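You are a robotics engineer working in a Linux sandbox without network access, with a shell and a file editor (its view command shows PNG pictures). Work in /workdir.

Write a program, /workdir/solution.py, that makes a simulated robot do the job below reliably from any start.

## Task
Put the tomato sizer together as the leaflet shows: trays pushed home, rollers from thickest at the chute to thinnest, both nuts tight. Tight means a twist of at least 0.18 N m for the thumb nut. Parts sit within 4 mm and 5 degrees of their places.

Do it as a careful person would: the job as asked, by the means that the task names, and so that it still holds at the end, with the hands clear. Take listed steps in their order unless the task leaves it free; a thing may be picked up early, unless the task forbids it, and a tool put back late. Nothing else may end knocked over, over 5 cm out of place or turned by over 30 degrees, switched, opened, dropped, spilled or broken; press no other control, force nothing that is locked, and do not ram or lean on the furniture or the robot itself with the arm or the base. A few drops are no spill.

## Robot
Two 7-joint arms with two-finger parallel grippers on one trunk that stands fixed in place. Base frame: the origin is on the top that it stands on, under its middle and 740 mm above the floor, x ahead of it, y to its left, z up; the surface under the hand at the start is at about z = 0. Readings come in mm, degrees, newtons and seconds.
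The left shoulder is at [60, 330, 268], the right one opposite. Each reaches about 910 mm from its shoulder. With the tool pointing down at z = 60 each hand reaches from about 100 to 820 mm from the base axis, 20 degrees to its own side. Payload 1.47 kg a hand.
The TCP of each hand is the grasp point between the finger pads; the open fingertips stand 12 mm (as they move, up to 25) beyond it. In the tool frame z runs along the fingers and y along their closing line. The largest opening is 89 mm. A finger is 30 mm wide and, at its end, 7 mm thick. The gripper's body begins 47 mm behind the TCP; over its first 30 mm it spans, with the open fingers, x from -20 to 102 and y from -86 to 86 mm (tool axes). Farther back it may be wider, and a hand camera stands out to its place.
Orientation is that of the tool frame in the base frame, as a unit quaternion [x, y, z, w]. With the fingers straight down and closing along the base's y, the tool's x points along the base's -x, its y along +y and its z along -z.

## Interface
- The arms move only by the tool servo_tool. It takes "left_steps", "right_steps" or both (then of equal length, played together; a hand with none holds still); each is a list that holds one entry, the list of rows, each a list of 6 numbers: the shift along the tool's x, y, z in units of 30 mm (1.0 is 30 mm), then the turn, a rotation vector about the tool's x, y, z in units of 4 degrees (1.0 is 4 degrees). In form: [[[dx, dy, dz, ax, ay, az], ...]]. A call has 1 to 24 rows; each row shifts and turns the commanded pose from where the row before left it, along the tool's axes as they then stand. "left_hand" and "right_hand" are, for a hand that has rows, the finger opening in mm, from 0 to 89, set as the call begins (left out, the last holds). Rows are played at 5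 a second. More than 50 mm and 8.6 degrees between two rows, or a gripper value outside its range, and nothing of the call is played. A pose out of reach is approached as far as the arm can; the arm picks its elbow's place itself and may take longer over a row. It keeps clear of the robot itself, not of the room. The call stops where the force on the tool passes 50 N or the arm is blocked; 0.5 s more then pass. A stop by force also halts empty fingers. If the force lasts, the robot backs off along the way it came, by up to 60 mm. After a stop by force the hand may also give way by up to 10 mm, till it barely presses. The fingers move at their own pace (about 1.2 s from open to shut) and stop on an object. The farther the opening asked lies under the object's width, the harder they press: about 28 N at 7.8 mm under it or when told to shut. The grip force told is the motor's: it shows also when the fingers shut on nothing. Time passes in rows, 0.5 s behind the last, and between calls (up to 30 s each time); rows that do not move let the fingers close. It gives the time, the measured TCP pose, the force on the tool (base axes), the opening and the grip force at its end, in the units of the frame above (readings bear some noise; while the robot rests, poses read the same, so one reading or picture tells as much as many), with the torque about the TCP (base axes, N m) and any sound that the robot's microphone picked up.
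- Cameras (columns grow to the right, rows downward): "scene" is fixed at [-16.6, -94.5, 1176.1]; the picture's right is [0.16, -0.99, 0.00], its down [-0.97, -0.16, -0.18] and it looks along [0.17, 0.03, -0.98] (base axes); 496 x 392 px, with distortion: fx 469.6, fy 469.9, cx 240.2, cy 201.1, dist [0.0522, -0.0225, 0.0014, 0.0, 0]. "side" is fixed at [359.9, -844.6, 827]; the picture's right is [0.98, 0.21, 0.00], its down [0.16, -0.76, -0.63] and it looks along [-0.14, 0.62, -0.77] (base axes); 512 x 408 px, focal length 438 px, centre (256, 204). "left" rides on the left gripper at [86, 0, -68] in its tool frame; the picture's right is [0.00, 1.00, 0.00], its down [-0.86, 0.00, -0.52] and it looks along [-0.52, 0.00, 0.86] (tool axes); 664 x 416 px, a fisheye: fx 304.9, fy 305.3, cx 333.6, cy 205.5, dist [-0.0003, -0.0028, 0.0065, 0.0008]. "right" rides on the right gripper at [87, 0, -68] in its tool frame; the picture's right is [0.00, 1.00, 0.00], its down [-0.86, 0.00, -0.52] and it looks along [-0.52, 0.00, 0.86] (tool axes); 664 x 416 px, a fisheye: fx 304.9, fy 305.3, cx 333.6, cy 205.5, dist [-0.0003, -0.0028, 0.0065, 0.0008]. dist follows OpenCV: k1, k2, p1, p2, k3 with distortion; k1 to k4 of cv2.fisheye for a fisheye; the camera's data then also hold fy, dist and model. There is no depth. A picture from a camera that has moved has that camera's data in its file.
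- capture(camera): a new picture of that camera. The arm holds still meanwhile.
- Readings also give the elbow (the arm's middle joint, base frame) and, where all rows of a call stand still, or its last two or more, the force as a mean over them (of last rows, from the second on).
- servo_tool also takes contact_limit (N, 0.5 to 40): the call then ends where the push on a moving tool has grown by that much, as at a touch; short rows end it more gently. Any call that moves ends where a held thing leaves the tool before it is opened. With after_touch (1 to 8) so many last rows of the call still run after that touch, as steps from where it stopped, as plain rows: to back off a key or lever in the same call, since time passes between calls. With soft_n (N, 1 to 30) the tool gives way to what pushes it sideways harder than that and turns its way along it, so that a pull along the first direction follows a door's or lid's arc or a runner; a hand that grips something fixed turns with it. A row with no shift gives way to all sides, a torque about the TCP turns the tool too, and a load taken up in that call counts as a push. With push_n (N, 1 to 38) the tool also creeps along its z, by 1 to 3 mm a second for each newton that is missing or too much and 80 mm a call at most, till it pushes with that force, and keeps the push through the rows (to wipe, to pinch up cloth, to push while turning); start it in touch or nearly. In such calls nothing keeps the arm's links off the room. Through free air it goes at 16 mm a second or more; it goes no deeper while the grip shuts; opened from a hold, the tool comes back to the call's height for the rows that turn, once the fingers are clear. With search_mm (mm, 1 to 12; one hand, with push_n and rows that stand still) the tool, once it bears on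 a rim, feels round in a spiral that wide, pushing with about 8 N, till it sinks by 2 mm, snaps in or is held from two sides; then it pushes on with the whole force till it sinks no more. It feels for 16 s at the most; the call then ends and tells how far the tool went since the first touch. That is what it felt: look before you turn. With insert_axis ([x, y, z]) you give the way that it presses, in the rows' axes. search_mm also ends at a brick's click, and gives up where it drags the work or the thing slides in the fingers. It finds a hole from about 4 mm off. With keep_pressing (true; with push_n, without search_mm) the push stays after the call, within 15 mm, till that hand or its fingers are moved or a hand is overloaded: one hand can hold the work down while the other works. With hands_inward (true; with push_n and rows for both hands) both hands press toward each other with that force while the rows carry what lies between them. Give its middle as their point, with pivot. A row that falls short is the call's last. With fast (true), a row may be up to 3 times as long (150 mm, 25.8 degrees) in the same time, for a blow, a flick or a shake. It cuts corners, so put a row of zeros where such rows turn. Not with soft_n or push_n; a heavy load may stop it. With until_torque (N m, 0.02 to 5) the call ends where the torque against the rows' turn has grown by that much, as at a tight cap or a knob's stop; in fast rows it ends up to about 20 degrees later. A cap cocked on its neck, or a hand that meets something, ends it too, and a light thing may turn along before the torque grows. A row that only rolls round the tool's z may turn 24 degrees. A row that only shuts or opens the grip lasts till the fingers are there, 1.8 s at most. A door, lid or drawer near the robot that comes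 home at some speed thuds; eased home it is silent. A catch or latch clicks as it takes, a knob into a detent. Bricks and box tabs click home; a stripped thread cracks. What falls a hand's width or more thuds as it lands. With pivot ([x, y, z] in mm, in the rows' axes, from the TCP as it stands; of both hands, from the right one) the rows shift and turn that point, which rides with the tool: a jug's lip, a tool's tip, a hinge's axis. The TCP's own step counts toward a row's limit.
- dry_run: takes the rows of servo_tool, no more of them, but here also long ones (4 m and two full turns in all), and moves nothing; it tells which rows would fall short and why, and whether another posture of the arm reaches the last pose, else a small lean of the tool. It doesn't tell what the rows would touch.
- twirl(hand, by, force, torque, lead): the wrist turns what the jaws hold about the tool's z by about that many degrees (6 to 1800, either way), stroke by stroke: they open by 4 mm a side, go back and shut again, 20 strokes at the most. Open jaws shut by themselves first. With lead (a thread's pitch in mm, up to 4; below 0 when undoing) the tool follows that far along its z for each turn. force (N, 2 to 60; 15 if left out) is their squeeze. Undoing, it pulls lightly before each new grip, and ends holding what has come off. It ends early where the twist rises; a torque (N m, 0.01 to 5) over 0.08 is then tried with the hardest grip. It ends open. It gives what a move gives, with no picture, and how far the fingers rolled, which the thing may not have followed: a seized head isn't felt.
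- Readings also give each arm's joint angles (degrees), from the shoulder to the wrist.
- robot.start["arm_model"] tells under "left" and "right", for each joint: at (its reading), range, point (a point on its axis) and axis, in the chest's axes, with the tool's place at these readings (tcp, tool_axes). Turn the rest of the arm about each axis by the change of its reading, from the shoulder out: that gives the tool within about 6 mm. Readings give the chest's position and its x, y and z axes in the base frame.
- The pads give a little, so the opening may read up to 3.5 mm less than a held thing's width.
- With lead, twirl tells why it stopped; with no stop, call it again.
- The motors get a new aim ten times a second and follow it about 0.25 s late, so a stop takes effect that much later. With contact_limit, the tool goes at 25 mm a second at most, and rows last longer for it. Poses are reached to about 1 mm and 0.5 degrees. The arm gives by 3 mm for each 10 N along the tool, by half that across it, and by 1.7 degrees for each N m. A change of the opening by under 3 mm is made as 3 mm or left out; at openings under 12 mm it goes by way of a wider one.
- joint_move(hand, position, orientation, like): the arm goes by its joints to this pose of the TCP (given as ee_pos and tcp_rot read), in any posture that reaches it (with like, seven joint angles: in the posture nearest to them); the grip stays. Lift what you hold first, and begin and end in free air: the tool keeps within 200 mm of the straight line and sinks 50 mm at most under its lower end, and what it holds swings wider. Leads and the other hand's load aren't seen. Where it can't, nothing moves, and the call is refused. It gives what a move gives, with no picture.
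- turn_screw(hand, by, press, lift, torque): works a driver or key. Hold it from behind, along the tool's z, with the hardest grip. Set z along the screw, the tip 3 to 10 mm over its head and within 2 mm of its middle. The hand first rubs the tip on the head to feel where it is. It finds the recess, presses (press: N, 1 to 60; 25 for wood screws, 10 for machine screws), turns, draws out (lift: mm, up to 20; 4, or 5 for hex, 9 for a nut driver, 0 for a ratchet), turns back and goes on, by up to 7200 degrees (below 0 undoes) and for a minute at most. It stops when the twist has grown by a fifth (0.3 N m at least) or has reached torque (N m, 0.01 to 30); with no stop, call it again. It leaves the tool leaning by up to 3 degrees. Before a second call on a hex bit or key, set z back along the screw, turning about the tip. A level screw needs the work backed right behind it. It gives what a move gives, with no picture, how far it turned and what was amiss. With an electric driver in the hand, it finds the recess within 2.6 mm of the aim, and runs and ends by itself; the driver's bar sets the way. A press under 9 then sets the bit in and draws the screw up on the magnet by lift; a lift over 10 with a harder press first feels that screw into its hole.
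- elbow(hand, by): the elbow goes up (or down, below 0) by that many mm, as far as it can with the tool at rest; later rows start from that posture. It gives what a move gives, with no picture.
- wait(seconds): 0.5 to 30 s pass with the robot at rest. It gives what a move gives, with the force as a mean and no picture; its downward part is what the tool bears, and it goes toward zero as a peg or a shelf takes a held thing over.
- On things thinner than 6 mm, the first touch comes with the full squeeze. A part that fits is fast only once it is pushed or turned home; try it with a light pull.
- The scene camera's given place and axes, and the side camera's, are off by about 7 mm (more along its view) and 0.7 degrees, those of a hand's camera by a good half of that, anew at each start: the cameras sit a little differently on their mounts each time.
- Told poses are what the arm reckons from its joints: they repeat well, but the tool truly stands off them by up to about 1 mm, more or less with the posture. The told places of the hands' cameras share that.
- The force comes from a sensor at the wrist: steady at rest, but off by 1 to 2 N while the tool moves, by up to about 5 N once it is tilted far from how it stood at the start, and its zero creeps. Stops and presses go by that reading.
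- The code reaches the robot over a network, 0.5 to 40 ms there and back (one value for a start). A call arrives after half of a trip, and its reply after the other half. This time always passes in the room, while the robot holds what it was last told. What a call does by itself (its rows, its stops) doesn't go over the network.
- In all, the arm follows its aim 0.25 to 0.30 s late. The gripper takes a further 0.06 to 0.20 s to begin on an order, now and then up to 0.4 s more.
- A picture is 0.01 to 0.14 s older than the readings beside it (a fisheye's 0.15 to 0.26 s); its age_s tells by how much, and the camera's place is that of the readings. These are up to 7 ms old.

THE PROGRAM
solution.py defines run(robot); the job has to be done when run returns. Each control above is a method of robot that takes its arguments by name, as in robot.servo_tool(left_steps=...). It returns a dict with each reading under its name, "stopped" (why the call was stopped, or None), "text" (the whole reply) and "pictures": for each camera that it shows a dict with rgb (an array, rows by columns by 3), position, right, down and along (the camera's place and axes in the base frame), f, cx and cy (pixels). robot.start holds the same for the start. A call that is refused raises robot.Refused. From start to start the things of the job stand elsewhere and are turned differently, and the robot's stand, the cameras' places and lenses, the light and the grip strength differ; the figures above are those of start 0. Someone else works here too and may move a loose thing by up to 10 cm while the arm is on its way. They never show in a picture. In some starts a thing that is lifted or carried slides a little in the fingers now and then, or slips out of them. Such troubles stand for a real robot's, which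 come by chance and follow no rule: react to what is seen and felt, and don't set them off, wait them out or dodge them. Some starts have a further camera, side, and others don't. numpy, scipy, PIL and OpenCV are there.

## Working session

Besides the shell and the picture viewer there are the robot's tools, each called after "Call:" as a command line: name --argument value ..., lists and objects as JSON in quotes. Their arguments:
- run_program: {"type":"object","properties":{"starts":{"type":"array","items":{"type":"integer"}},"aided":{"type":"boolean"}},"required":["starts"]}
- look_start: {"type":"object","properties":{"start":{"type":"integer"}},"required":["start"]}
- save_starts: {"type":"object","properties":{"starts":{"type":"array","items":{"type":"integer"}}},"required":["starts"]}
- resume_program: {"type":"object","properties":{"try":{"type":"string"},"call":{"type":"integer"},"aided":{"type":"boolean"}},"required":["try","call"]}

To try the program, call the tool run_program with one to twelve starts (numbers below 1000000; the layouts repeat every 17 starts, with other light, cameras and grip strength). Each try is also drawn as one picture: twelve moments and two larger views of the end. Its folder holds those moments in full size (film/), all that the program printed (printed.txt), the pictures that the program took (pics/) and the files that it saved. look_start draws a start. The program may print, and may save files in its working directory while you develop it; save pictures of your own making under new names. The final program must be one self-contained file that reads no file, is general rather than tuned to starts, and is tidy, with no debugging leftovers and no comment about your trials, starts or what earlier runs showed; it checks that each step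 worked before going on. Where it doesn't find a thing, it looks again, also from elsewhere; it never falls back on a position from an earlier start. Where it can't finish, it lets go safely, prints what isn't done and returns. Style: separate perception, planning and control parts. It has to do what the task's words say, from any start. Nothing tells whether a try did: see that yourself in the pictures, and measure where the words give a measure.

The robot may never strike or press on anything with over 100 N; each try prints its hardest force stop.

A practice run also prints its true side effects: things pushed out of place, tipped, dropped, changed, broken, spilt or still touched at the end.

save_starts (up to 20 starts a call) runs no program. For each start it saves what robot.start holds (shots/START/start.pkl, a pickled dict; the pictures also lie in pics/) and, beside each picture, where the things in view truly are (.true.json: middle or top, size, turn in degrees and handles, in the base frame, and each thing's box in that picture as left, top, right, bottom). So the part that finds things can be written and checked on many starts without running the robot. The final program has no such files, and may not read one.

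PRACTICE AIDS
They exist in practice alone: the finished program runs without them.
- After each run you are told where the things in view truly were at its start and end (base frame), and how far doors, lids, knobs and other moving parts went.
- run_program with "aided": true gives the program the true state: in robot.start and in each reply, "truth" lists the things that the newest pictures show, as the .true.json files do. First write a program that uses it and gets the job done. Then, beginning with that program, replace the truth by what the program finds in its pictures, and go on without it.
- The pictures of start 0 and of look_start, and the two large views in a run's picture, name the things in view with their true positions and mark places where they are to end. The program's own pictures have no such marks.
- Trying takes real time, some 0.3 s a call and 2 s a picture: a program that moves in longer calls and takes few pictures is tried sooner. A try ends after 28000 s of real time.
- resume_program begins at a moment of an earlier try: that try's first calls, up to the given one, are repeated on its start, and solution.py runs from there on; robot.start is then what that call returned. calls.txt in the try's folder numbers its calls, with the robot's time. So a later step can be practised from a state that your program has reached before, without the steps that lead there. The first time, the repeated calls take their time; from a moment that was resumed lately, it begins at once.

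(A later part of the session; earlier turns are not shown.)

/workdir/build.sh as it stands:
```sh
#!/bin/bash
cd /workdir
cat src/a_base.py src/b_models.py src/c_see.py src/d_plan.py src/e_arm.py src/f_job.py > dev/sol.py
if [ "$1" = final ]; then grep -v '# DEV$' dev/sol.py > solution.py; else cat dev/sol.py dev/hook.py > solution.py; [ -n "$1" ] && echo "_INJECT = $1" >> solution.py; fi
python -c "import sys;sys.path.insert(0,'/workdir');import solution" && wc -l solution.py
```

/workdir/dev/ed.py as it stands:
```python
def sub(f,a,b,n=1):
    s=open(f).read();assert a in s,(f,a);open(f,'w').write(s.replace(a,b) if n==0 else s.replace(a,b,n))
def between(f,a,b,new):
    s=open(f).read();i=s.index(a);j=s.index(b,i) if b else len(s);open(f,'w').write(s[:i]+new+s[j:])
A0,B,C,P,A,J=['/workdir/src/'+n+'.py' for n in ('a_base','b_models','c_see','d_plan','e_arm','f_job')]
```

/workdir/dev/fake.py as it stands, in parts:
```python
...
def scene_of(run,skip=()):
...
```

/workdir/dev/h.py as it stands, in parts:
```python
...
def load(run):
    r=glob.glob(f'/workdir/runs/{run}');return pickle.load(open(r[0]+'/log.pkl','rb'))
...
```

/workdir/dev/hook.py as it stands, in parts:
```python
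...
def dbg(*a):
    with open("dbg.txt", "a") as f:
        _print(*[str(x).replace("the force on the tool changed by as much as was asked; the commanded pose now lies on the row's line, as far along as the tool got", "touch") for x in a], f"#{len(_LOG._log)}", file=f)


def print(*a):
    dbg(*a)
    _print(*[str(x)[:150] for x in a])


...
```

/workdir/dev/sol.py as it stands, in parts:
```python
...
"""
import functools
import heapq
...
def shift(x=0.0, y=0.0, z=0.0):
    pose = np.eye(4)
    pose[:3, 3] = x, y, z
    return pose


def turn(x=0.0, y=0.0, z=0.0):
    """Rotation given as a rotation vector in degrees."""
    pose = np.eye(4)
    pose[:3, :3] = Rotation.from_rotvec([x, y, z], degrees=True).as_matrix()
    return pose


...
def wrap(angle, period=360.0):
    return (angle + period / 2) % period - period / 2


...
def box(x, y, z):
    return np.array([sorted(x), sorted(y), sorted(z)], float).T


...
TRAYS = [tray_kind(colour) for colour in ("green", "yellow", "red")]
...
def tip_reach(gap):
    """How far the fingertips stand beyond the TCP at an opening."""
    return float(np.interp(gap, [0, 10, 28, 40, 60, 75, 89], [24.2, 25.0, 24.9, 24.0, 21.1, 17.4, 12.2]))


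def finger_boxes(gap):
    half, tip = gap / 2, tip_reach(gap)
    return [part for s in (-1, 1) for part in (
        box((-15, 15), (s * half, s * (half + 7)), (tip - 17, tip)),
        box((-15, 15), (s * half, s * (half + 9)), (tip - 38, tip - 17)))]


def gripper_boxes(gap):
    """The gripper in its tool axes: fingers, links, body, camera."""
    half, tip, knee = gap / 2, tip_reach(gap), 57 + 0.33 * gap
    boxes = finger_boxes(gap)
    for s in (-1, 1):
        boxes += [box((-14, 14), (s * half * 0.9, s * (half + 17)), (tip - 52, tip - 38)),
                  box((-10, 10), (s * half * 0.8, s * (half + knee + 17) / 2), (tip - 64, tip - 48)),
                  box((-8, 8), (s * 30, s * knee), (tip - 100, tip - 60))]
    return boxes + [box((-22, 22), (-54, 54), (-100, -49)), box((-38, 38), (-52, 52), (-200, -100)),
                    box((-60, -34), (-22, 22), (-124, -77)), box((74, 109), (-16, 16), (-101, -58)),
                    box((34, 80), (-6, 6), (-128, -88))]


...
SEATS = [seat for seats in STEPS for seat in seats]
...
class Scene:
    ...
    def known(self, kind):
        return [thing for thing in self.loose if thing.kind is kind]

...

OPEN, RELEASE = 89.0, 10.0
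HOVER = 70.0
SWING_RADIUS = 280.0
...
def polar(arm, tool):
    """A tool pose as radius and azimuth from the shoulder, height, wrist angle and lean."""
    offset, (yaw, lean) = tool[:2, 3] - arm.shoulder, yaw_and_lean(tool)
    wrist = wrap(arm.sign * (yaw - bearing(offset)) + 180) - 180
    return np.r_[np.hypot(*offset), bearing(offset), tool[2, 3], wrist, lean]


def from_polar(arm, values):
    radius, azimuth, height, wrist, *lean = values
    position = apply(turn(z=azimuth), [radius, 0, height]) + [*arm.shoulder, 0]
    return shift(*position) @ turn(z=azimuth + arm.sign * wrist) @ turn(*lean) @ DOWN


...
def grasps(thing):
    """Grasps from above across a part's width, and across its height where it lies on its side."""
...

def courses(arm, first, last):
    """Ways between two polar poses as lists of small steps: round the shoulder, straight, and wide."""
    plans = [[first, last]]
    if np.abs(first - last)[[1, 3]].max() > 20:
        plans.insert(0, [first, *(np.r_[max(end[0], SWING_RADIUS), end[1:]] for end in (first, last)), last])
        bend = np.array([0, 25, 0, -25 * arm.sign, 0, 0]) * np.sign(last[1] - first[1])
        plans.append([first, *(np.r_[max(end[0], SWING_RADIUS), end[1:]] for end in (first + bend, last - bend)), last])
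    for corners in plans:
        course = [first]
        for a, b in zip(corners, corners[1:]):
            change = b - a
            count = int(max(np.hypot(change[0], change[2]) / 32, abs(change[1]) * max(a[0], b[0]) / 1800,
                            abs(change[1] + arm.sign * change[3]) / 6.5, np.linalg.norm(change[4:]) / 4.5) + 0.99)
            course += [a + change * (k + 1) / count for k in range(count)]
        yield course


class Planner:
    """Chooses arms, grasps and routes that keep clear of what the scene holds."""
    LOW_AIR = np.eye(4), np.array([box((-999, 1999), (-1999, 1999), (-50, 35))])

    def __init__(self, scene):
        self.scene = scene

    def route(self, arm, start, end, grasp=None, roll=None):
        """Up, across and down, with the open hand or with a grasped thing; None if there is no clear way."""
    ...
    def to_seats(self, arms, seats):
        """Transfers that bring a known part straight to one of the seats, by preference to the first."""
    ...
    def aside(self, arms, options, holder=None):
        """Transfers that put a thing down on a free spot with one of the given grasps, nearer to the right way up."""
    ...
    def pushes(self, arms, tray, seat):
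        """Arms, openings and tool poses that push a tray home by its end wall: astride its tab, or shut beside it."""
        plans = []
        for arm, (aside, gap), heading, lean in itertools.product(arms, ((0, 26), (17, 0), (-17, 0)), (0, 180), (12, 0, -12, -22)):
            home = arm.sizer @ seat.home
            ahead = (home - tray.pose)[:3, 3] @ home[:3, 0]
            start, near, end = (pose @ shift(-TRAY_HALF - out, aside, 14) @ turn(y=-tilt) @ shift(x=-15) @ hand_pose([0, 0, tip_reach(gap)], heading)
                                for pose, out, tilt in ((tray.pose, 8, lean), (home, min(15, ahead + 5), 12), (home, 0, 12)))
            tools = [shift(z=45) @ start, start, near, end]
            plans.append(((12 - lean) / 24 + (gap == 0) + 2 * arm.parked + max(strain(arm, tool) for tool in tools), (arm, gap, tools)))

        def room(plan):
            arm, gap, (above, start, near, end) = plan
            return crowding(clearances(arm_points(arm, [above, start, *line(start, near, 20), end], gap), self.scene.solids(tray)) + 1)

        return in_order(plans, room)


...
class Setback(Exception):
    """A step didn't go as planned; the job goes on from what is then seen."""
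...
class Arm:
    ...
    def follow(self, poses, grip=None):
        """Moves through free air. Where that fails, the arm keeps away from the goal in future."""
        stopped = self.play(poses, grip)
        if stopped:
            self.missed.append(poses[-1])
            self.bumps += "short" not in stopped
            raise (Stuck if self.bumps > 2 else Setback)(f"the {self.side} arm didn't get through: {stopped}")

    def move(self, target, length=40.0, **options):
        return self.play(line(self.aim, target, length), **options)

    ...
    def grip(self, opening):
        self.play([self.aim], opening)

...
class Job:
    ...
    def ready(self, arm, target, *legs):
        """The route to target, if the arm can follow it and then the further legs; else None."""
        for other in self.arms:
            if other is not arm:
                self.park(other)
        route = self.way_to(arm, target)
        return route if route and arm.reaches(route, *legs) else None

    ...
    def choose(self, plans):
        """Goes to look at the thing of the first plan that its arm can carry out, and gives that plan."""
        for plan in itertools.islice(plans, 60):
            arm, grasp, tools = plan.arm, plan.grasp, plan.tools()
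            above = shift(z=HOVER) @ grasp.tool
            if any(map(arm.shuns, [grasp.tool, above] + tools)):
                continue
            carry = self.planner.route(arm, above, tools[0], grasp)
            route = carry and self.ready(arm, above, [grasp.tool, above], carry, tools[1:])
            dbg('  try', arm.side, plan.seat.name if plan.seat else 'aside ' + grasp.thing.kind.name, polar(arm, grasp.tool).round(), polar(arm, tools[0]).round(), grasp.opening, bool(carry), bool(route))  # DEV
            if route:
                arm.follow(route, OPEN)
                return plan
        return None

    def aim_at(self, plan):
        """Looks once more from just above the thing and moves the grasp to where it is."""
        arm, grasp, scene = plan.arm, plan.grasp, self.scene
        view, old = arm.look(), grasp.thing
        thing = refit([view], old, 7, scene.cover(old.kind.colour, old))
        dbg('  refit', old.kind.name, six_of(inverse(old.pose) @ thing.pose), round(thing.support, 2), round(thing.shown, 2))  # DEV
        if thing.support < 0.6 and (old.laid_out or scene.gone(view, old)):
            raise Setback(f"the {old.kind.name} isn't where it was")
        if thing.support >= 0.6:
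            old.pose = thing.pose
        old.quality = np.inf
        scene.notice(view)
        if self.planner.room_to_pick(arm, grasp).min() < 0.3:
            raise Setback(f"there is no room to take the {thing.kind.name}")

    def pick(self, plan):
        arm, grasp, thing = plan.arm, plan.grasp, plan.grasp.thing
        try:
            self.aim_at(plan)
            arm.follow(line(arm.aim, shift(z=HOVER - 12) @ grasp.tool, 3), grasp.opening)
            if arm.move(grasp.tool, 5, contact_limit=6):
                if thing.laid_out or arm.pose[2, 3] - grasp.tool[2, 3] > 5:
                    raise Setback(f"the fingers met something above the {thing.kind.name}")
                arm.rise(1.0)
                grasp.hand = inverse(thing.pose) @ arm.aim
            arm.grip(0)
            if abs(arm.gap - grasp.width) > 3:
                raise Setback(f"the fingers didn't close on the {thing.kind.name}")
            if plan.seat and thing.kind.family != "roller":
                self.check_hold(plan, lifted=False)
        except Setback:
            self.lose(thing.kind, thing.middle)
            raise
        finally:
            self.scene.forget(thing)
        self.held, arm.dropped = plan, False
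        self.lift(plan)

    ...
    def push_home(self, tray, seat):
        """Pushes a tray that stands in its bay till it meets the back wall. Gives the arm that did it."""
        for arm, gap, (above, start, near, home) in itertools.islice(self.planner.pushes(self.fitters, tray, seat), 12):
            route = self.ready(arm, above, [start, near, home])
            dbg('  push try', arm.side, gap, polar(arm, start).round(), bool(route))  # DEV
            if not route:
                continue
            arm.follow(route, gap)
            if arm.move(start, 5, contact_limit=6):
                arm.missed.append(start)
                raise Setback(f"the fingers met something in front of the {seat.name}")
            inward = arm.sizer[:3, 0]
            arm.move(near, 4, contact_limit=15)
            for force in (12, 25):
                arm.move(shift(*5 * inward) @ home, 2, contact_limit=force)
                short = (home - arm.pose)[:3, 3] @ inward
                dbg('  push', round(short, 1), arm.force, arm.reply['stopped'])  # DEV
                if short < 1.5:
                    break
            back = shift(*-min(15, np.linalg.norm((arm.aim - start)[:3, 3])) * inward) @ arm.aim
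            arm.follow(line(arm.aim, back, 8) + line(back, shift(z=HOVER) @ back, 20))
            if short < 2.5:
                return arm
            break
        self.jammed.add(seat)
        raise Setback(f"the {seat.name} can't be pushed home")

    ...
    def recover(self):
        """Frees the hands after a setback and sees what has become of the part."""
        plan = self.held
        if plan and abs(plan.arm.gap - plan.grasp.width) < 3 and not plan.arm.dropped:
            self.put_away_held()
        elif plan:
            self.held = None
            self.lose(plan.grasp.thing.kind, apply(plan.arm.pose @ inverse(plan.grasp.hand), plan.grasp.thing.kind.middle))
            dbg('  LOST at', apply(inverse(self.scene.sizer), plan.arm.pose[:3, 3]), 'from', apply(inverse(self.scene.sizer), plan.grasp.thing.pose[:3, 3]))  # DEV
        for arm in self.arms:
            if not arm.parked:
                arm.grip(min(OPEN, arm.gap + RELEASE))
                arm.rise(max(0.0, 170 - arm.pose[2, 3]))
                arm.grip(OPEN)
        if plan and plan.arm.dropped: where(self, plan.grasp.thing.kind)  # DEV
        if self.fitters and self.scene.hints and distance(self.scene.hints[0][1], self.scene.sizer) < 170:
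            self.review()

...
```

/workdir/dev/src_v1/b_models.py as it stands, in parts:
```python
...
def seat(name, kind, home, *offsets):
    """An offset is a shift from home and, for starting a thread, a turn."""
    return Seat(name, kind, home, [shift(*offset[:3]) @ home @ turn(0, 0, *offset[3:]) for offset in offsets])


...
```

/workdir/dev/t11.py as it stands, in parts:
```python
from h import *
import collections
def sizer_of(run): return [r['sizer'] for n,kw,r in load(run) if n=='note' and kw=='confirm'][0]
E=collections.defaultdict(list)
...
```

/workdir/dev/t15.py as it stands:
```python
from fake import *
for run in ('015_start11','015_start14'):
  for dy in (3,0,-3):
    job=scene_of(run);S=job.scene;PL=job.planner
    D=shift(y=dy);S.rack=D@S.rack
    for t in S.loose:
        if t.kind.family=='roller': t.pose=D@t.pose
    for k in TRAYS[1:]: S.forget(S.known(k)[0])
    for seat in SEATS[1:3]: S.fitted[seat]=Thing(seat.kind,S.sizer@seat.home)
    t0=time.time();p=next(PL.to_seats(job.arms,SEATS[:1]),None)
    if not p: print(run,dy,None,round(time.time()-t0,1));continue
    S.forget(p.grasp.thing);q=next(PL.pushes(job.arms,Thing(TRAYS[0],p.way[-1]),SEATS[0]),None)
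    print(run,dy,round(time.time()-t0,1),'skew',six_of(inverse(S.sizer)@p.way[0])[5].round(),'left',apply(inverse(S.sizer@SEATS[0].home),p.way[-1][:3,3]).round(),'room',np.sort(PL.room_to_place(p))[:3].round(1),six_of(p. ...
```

View /workdir/v/m1.png

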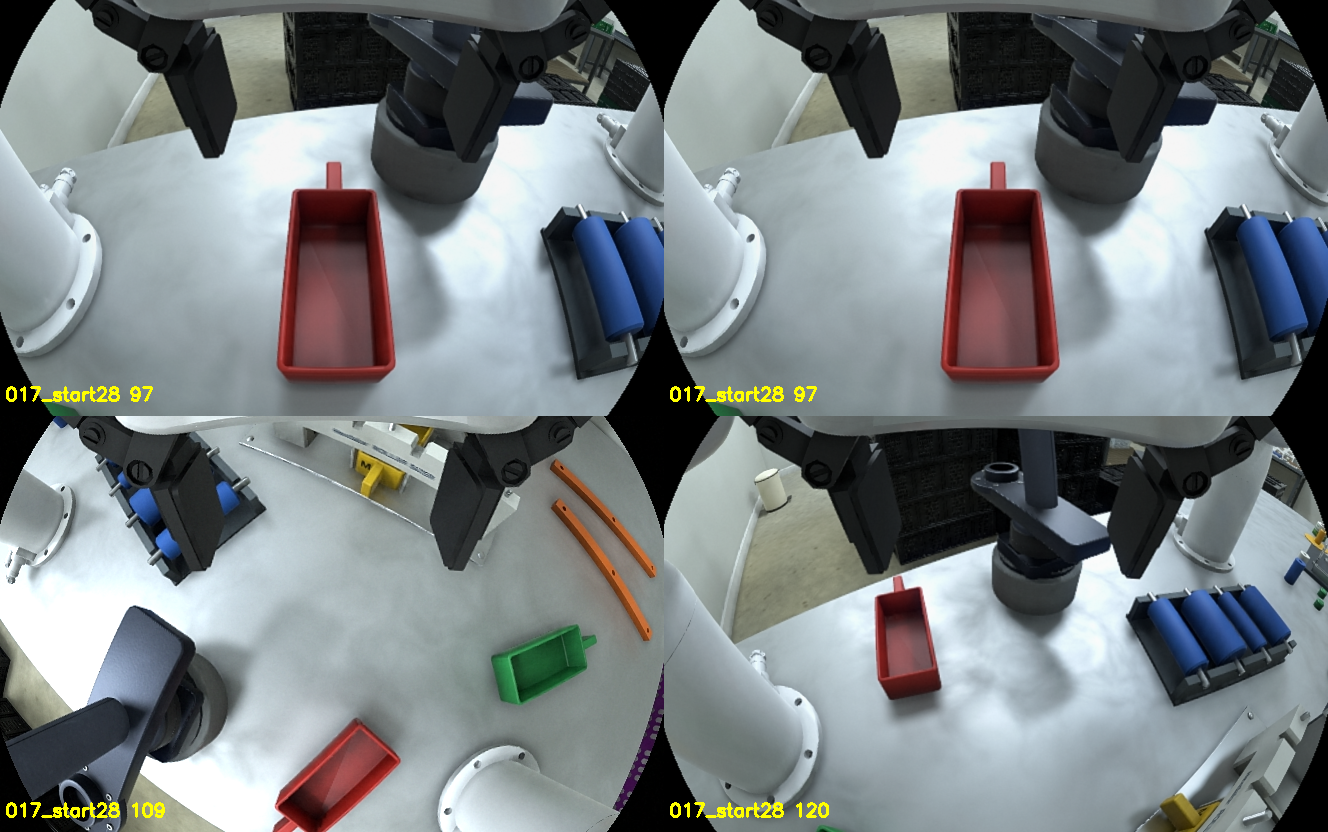

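```bash
cd /workdir && python dev/h.py calls 017_start28 139 153 | grep -v "capture\|wait" | cut -c1-300 | sed "s/'head pan, tilt: [^']*'//"; sed -n 22,32p runs/017_start28/dbg.txt | cut -c1-200;  python - <<'E'
import sys;sys.path.insert(0,'/workdir/dev')
from h import *
L=load('017_start28');last=None
for i,(n,kw,r) in enumerate(L[:152]):
    for t in (r.get('truth') or []) if n!='note' and i>140 else []:
        if t['name']=='catch tray' and t['centre'][0]<300 and t['centre'][1]>-30 and t!=last: print(i,t);last=t
print(np.array(L[149][1]['right_steps'][0]).round(2)*[30,30,30,4,4,4])
print(L[149][2]['text'])
E
```

```text
139 servo_tool 1 {} 285.7 [223.2, -6.4, 52.7] [-0.6, -1.1, -1.0] 50.0 [ 38  -2  29 156 -44  22 -79] []
140 servo_tool 8 {'contact_limit': 3.0} 287.9 [223.5, -5.4, 41.8] [-0.5, -0.6, 0.0] 50.0 [ 37   1  29 155 -50  22 -74] ["stopped in row 8 (right hand): the force on the tool changed by as much as was asked; the commanded pose now lies on the row's line, as far along as the tool got"]
141 servo_tool 1 {} 288.6 [222.4, -5.5, 42.4] [-1.0, -1.1, 1.3] 50.0 [ 37   0  29 155 -49  22 -75] []
142 servo_tool 7 {'contact_limit': 9} 290.6 [246.3, -3.3, 42.3] [-1.6, -2.0, 2.5] 50.0 [ 35   2  27 153 -51  22 -77] []
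143 servo_tool 5 {'contact_limit': 9} 292.1 [265.0, 2.9, 42.4] [-2.0, -1.6, 3.4] 50.0 [ 35   5  26 149 -50  25 -74] []
144 servo_tool 1 {'right_hand': 60.0} 293.7 [264.9, 2.7, 42.3] [-0.7, -0.8, -0.3] 59.9 [ 35   5  26 149 -50  25 -74] []
145 servo_tool 5 {} 295.2 [265.5, 2.6, 110.6] [-0.5, -1.1, -0.4] 59.9 [ 37  -9  27 150 -25  32 -95] []
146 dry_run 24 {} ['every row is in reach']
147 servo_tool 24 {'right_hand': 0.0} 301.6 [205.0, -9.3, 132.6] [-0.1, -0.2, 0.4] 0.0 [ 30 -22  38 153  16  41  23] []
148 servo_tool 7 {'right_hand': 0.0} 303.6 [191.6, -13.9, 83.6] [-0.5, -0.5, -0.2] 0.0 [ 16 -20  60 157  12  31  65] []
149 servo_tool 9 {'contact_limit': 6} 305.9 [191.4, -13.6, 49.2] [-0.2, 0.1, 0.9] 0.0 [  0 -13  75 158   3  23  73] ['stops so far: 1, the hardest at 50 N', 'stopped in row 9 (right hand): the force on the tool passed its limit at 50 N (the readings are from after the stop); the commanded pose is no
150 servo_tool 1 {'right_hand': 10.0} 306.8 [191.5, -13.5, 49.5] [-0.6, -1.5, 2.7] 9.6 [  1 -13  75 158   3  23  73] ['stops so far: 1, the hardest at 50 N']
151 servo_tool 7 {} 308.8 [191.9, -13.7, 170.1] [-0.2, -0.4, 0.0] 10.0 [ 25 -34  47 151  17  50  57] ['stops so far: 1, the hardest at 50 N']
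152 servo_tool 1 {'right_hand': 89.0} 310.7 [192.2, -13.7, 170.1] [-0.2, -0.5, 0.0] 88.8 [ 25 -34  47 151  17  50  57] ['stops so far: 1, the hardest at 50 N']
  hold [ 0.3  0.1  1.   0.1 -0.   0.2] 0.52 0.8 #131
  hold [ 0.3  0.   0.   0.  -0.8  0.1] 0.95 0.6 #138
  tray height 0.3 #141
  push try right 0 [ 342.   67.   39. -247.   -0.   12.] True #147
Trying again: the fingers met something in front of the green tray. #150
  review green tray [-1.6 -0.1  0.9  0.1  0.   0. ] 1.9 0.02 1.0 #168
  review yellow tray [ 0.1 -1.1  1.1 -0.1  0.2 -0.2] 1.6 0.75 1.0 #168
  review red tray [0. 0. 0. 0. 0. 0.] 0.0 0.0 1.0 #168
lead green tray [272.9   2.8   0. ] #168
  locate green tray 3 2557 [272.1   4.2  23.6] 4 2.4 0.67 0.6 1.0 [(np.float64(0.91), 4), (np.float64(0.79), 176), (np.float64(0.71), 5), (np.float64(0.7), 175)] #183
  push try right 0 [ 348.   67.   42. -250.    3.    3.] True #184
141 {'name': 'catch tray', 'centre': [216.0, -5.0, 22.0], 'size': [50.0, 134.0, 34.0], 'yaw': -84.0, 'tilt': 1, 'foot_top_z': [4.0, 40.0]}
142 {'name': 'catch tray', 'centre': [240.0, -3.0, 22.0], 'size': [50.0, 134.0, 34.0], 'yaw': -84.0, 'tilt': 1, 'foot_top_z': [4.0, 40.0]}
143 {'name': 'catch tray', 'centre': [259.0, 3.0, 22.0], 'size': [50.0, 134.0, 34.0], 'yaw': -89.0, 'tilt': 1, 'foot_top_z': [4.0, 40.0]}
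144 {'name': 'catch tray', 'centre': [258.0, 3.0, 21.0], 'size': [50.0, 134.0, 34.0], 'yaw': -89.0, 'tilt': 3, 'foot_top_z': [1.0, 41.0]}
149 {'name': 'catch tray', 'centre': [258.0, 4.0, 21.0], 'size': [50.0, 134.0, 34.0], 'yaw': -90.0, 'tilt': 3, 'foot_top_z': [0.0, 41.0]}
150 {'name': 'catch tray', 'centre': [258.0, 5.0, 21.0], 'size': [50.0, 134.0, 34.0], 'yaw': -93.0, 'tilt': 3, 'foot_top_z': [0.0, 41.0]}
151 {'name': 'catch tray', 'centre': [258.0, 5.0, 21.0], 'size': [50.0, 134.0, 34.0], 'yaw': -93.0, 'tilt': 3, 'foot_top_z': [1.0, 41.0]}
[[-0.9 -0.   4.8  0.   0.  -0. ]
 [-0.9 -0.   4.8  0.   0.  -0. ]
 [-0.9 -0.   4.8  0.   0.  -0. ]
 [-0.9 -0.   4.8  0.   0.  -0. ]
 [-0.9 -0.   4.8  0.   0.  -0. ]
 [-0.9 -0.   4.8  0.   0.  -0. ]
 [-0.9 -0.   4.8  0.   0.  -0. ]
 [-0.9 -0.   4.8  0.   0.  -0. ]
 [-0.9 -0.   4.8  0.   0.  -0. ]]
time: 305.9
left_ee_pos: [145.5, 649.1, 318.1]
left_tcp_rot: [0.794, 0.608, 0.001, 0.001]
left_contact_force: [0.6, 0.2, 1.3]
left_ft_torque: [-0.02, 0.09, 0.0]
left_finger_gap: 88.8
left_grasp_force: 0.1
left_joint angles: [-34.6, -34.9, -30.0, 128.7, -16.6, 82.8, 17.0]
left_elbow: [-62.0, 277.9, 534.0]
right_ee_pos: [191.4, -13.6, 49.2]
right_tcp_rot: [0.995, 0.001, 0.101, 0.002]
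right_contact_force: [-0.2, 0.1, 0.9]
right_ft_torque: [0.06, -0.05, 0.03]
right_finger_gap: 0.0
right_grasp_force: 0.6
right_joint angles: [0.4, -12.7, 75.2, 158.0, 2.7, 22.6, 72.9]
right_elbow: [8.1, -280.0, 556.9]
right joints allow a turn about the tool's z of: [150.0, -260.0]
chest position: [0.0, -0.1, 267.9]
chest axes: [[1.0, 0.0, 0.0], [0.0, 1.0, 0.0], [0.0, 0.0, 1.0]]
stops so far: 1, the hardest at 50 N
stopped in row 9 (right hand): the force on the tool passed its limit at 50 N (the readings are from after the stop); the commanded pose is now the measured one
```

```bash
cd /workdir/dev && cat > e3.py <<'E'
from ed import *
between(B,'''def finger_boxes(gap):''','''    return boxes + [box((-22, 22)''','''def gripper_boxes(gap):
    """The gripper in its tool axes: fingers, links, body, camera."""
    half, tip, knee, boxes = gap / 2, tip_reach(gap), 57 + 0.33 * gap, []
    for s in (-1, 1):
        boxes += [box((-15, 15), (s * half, s * (half + 7)), (tip - 8, tip)),
                  box((-15, 15), (s * half, s * (half + 13.6)), (tip - 41, tip - 8)),
                  box((-14, 14), (s * half * 0.9, s * (half + 21)), (tip - 52, tip - 41)),
                  box((-10, 10), (s * half * 0.8, s * (half + knee + 17) / 2), (tip - 64, tip - 48)),
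                  box((-8, 8), (s * 30, s * knee), (tip - 100, tip - 60))]
''')
sub(P,"OPEN, RELEASE = 89.0, 10.0","OPEN, RELEASE = 89.0, 8.0")
sub(P,"((0, 26), (17, 0), (-17, 0))","((0, 26), (23, 0), (-23, 0))")
between(P,'''def courses(arm''','''class Planner''','''def forward(arm, end):
    """Polar poses from one in the narrow room beside the mast straight forward into the open."""
    tool = from_polar(arm, end)
    if arm.sign * end[1] < 70 or tool[0, 3] > 190:
        return [end]
    way = [polar(arm, shift(x=x) @ tool) for x in np.linspace(0, 210 - tool[0, 3], 4)]
    return [np.r_[values[:3], end[3] + wrap(values[3] - end[3]), values[4:]] for values in way]


def detours(arm, first, last):
    """The corners of ways between two polar poses: round the shoulder, direct, and wide."""
    if np.abs(first - last)[[1, 3]].max() < 20:
        return [[first, last]]
    bend = np.array([0, 25, 0, -25 * arm.sign, 0, 0]) * np.sign(last[1] - first[1])
    swing, wide = ([np.r_[max(end[0], SWING_RADIUS), end[1:]] for end in ends] for ends in ((first, last), (first + bend, last - bend)))
    return [[first, *corners, last] for corners in (swing, [], wide)]


def courses(arm, first, last):
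    """Ways between two polar poses as lists of small steps, the best first."""
    plans, out, back = detours(arm, first, last), forward(arm, first), forward(arm, last)
    if len(plans) > 1 and len(out + back) > 2:
        plans = [out + corners + back[::-1] for corners in detours(arm, out[-1], back[-1])] + plans
    for corners in plans:
        course = [first]
        for a, b in zip(corners, corners[1:]):
            change = b - a
            count = int(max(np.hypot(change[0], change[2]) / 32, abs(change[1]) * max(a[0], b[0]) / 1800,
                            abs(change[1] + arm.sign * change[3]) / 6.5, np.linalg.norm(change[4:]) / 4.5) + 0.99)
            course += [a + change * (k + 1) / count for k in range(count)]
        yield course


''')
between(J,'''        for plan in itertools.islice(plans, 60):''','''    def aim_at''','''        failures = collections.Counter()
        for plan in itertools.islice(plans, 300):
            arm, grasp, tools = plan.arm, plan.grasp, plan.tools()
            above = shift(z=HOVER) @ grasp.tool
            if failures[arm, grasp] > 2 or any(map(arm.shuns, [grasp.tool, above] + tools)):
                continue
            carry = self.planner.route(arm, above, tools[0], grasp)
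            route = carry and self.ready(arm, above, [grasp.tool, above], carry, tools[1:])
            dbg('  try', arm.side, plan.seat.name if plan.seat else 'aside ' + grasp.thing.kind.name, polar(arm, grasp.tool).round(), polar(arm, tools[0]).round(), grasp.opening, bool(carry), bool(route))  # DEV
            if route:
                arm.follow(route, OPEN)
                return plan
            failures[arm, grasp] += 1
            if failures.total() > 80:
                break
        return None

''')
sub(A0,"import functools","import collections\nimport functools")
sub(J,"if arm.move(grasp.tool, 5, contact_limit=6):","if arm.move(grasp.tool, 3.5, contact_limit=6):")
between(J,'''        for arm, gap, (above, start, near, home) in itertools.islice(self.planner.pushes''','''            inward = arm.sizer''','''        hitches = 0
        for arm, gap, (above, start, near, home) in itertools.islice(self.planner.pushes(self.fitters, tray, seat), 24):
            route = self.ready(arm, above, [start, near, home])
            dbg('  push try', arm.side, gap, polar(arm, start).round(), bool(route))  # DEV
            if not route:
                continue
            arm.follow(route, gap)
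            if arm.move(start, 3, contact_limit=6):
                arm.missed.append(start)
                arm.move(above, 10)
                hitches += 1
                if hitches < 3:
                    continue
                raise Setback(f"the fingers don't get down in front of the {seat.name}")
''')
sub(J,'''                arm.grip(min(OPEN, arm.gap + RELEASE))
''','''                if arm.gap > 5:
                    arm.grip(min(OPEN, arm.gap + RELEASE))
''')
E
python e3.py; grep -n "finger_boxes" ../src/*.py; python --version; cd .. && ./build.sh && cd dev && python t15.py; cat > t16.py <<'E'
from fake import *
job=scene_of('015_start11');S=job.scene;PL=job.planner
for at in ((19,-162),(0,-130),(30,-200),(-10,-180)):
  for yaw in (-13,40,90,167):
    t=S.known(TRAYS[2])[0];t.pose=shift(*at)@turn(z=yaw);t0=time.time();found=None;n=0
    for plans in (PL.to_seats(job.arms,SEATS[2:3]),PL.aside(job.arms,list(grasps(t)))):
        for p in itertools.islice(plans,60):
            n+=1;above=shift(z=HOVER)@p.grasp.tool
            if PL.route(p.arm,above,p.tools()[0],p.grasp) and PL.route(p.arm,from_polar(p.arm,[330,-75*p.arm.sign,320,-180,0,0]),above): found=p;break
        if found: break
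    print(at,yaw,n,round(time.time()-t0,1),found and (bool(p.seat),polar(p.arm,p.grasp.tool).round()))
E
python t16.py
```

```text
Python 3.13.15
2138 solution.py
015_start11 3 13.7 skew 3.0 left [-78.  -0.   0.] room [3.7 4.6 5.8] [ -4.   0.  37.  -0. -10.  -0.] ('right', 0, array([-168.,   35.,   39.,  -19.,   -0.,  179.]))
015_start11 0 13.7 skew 6.0 left [-78.  -0.   0.] room [2.7 4.5 5.4] [ -4.   0.  37.  -0. -10.  -0.] ('right', 0, array([-168.,   35.,   39.,  -19.,   -0.,  179.]))
015_start11 -3 13.6 skew 9.0 left [-67.  -0.   0.] room [1.2 2.3 6.8] [ -8.  -0.  36. -31.   0. 177.] ('right', 0, array([-157.,   35.,   39.,  -19.,   -0.,  179.]))
015_start14 3 3.3 skew 3.0 left [-67.  -0.   0.] room [5.5 5.8 9. ] [-18.   0.  37.  16.  -0. 179.] ('right', 26, array([-152.,   58.,   43.,    0.,   -0.,  180.]))
015_start14 0 6.2 skew 6.0 left [-67.  -0.   0.] room [5.4 8.1 9. ] [-18.   0.  37.  16.  -0. 179.] ('right', 26, array([-152.,   58.,   43.,    0.,   -0.,  180.]))
015_start14 -3 8.9 skew 6.0 left [-67.  -0.   0.] room [5.2 5.4 7.9] [-18.   0.  37.  16.  -0. 179.] ('right', 26, array([-152.,   58.,   43.,    0.,   -0.,  180.]))
(19, -162) -13 2 14.2 (False, array([ 182.,  109.,   36., -122.,   -0.,  -20.]))
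(19, -162) 40 4 15.4 (False, array([ 174.,  103.,   34., -243.,   -0.,  -32.]))
(19, -162) 90 1 8.5 (False, array([167., 104.,  37., -14.,   0.,  10.]))
(19, -162) 167 1 5.8 (False, array([ 167.,   99.,   36., -112.,    0.,  -20.]))
(0, -130) -13 1 7.4 (False, array([ 195.,   99.,   37., -112.,    0.,   10.]))
(0, -130) 40 1 6.5 (False, array([ 207.,  108.,   37., -248.,    0.,   10.]))
(0, -130) 90 3 7.2 (False, array([177., 110.,  38., -20.,   0.,  -0.]))
(0, -130) 167 6 17.3 (False, array([ 193.,   97.,   37., -110.,   -0.,   10.]))
(30, -200) -13 1 4.4 (False, array([ 149.,  113.,   36., -126.,   -0.,  -20.]))
(30, -200) 40 1 5.6 (False, array([ 153.,   91.,   36., -231.,   -0.,  -20.]))
(30, -200) 90 1 7.5 (False, array([ 131.,  103.,   36., -193.,   -0.,  -20.]))
(30, -200) 167 1 4.8 (False, array([ 129.,   99.,   34., -112.,    0.,  -32.]))
(-10, -180) -13 1 5.0 (False, array([ 177.,  120.,   36., -133.,   -0.,  -20.]))
(-10, -180) 40 5 23.6 (False, array([ 176.,  105.,   37., -245.,   -0.,  -10.]))
(-10, -180) 90 1 7.7 (False, array([ 160.,  116.,   37., -206.,   -0.,  -10.]))
(-10, -180) 167 1 4.7 (False, array([ 157.,  111.,   36., -124.,    0.,  -20.]))
```

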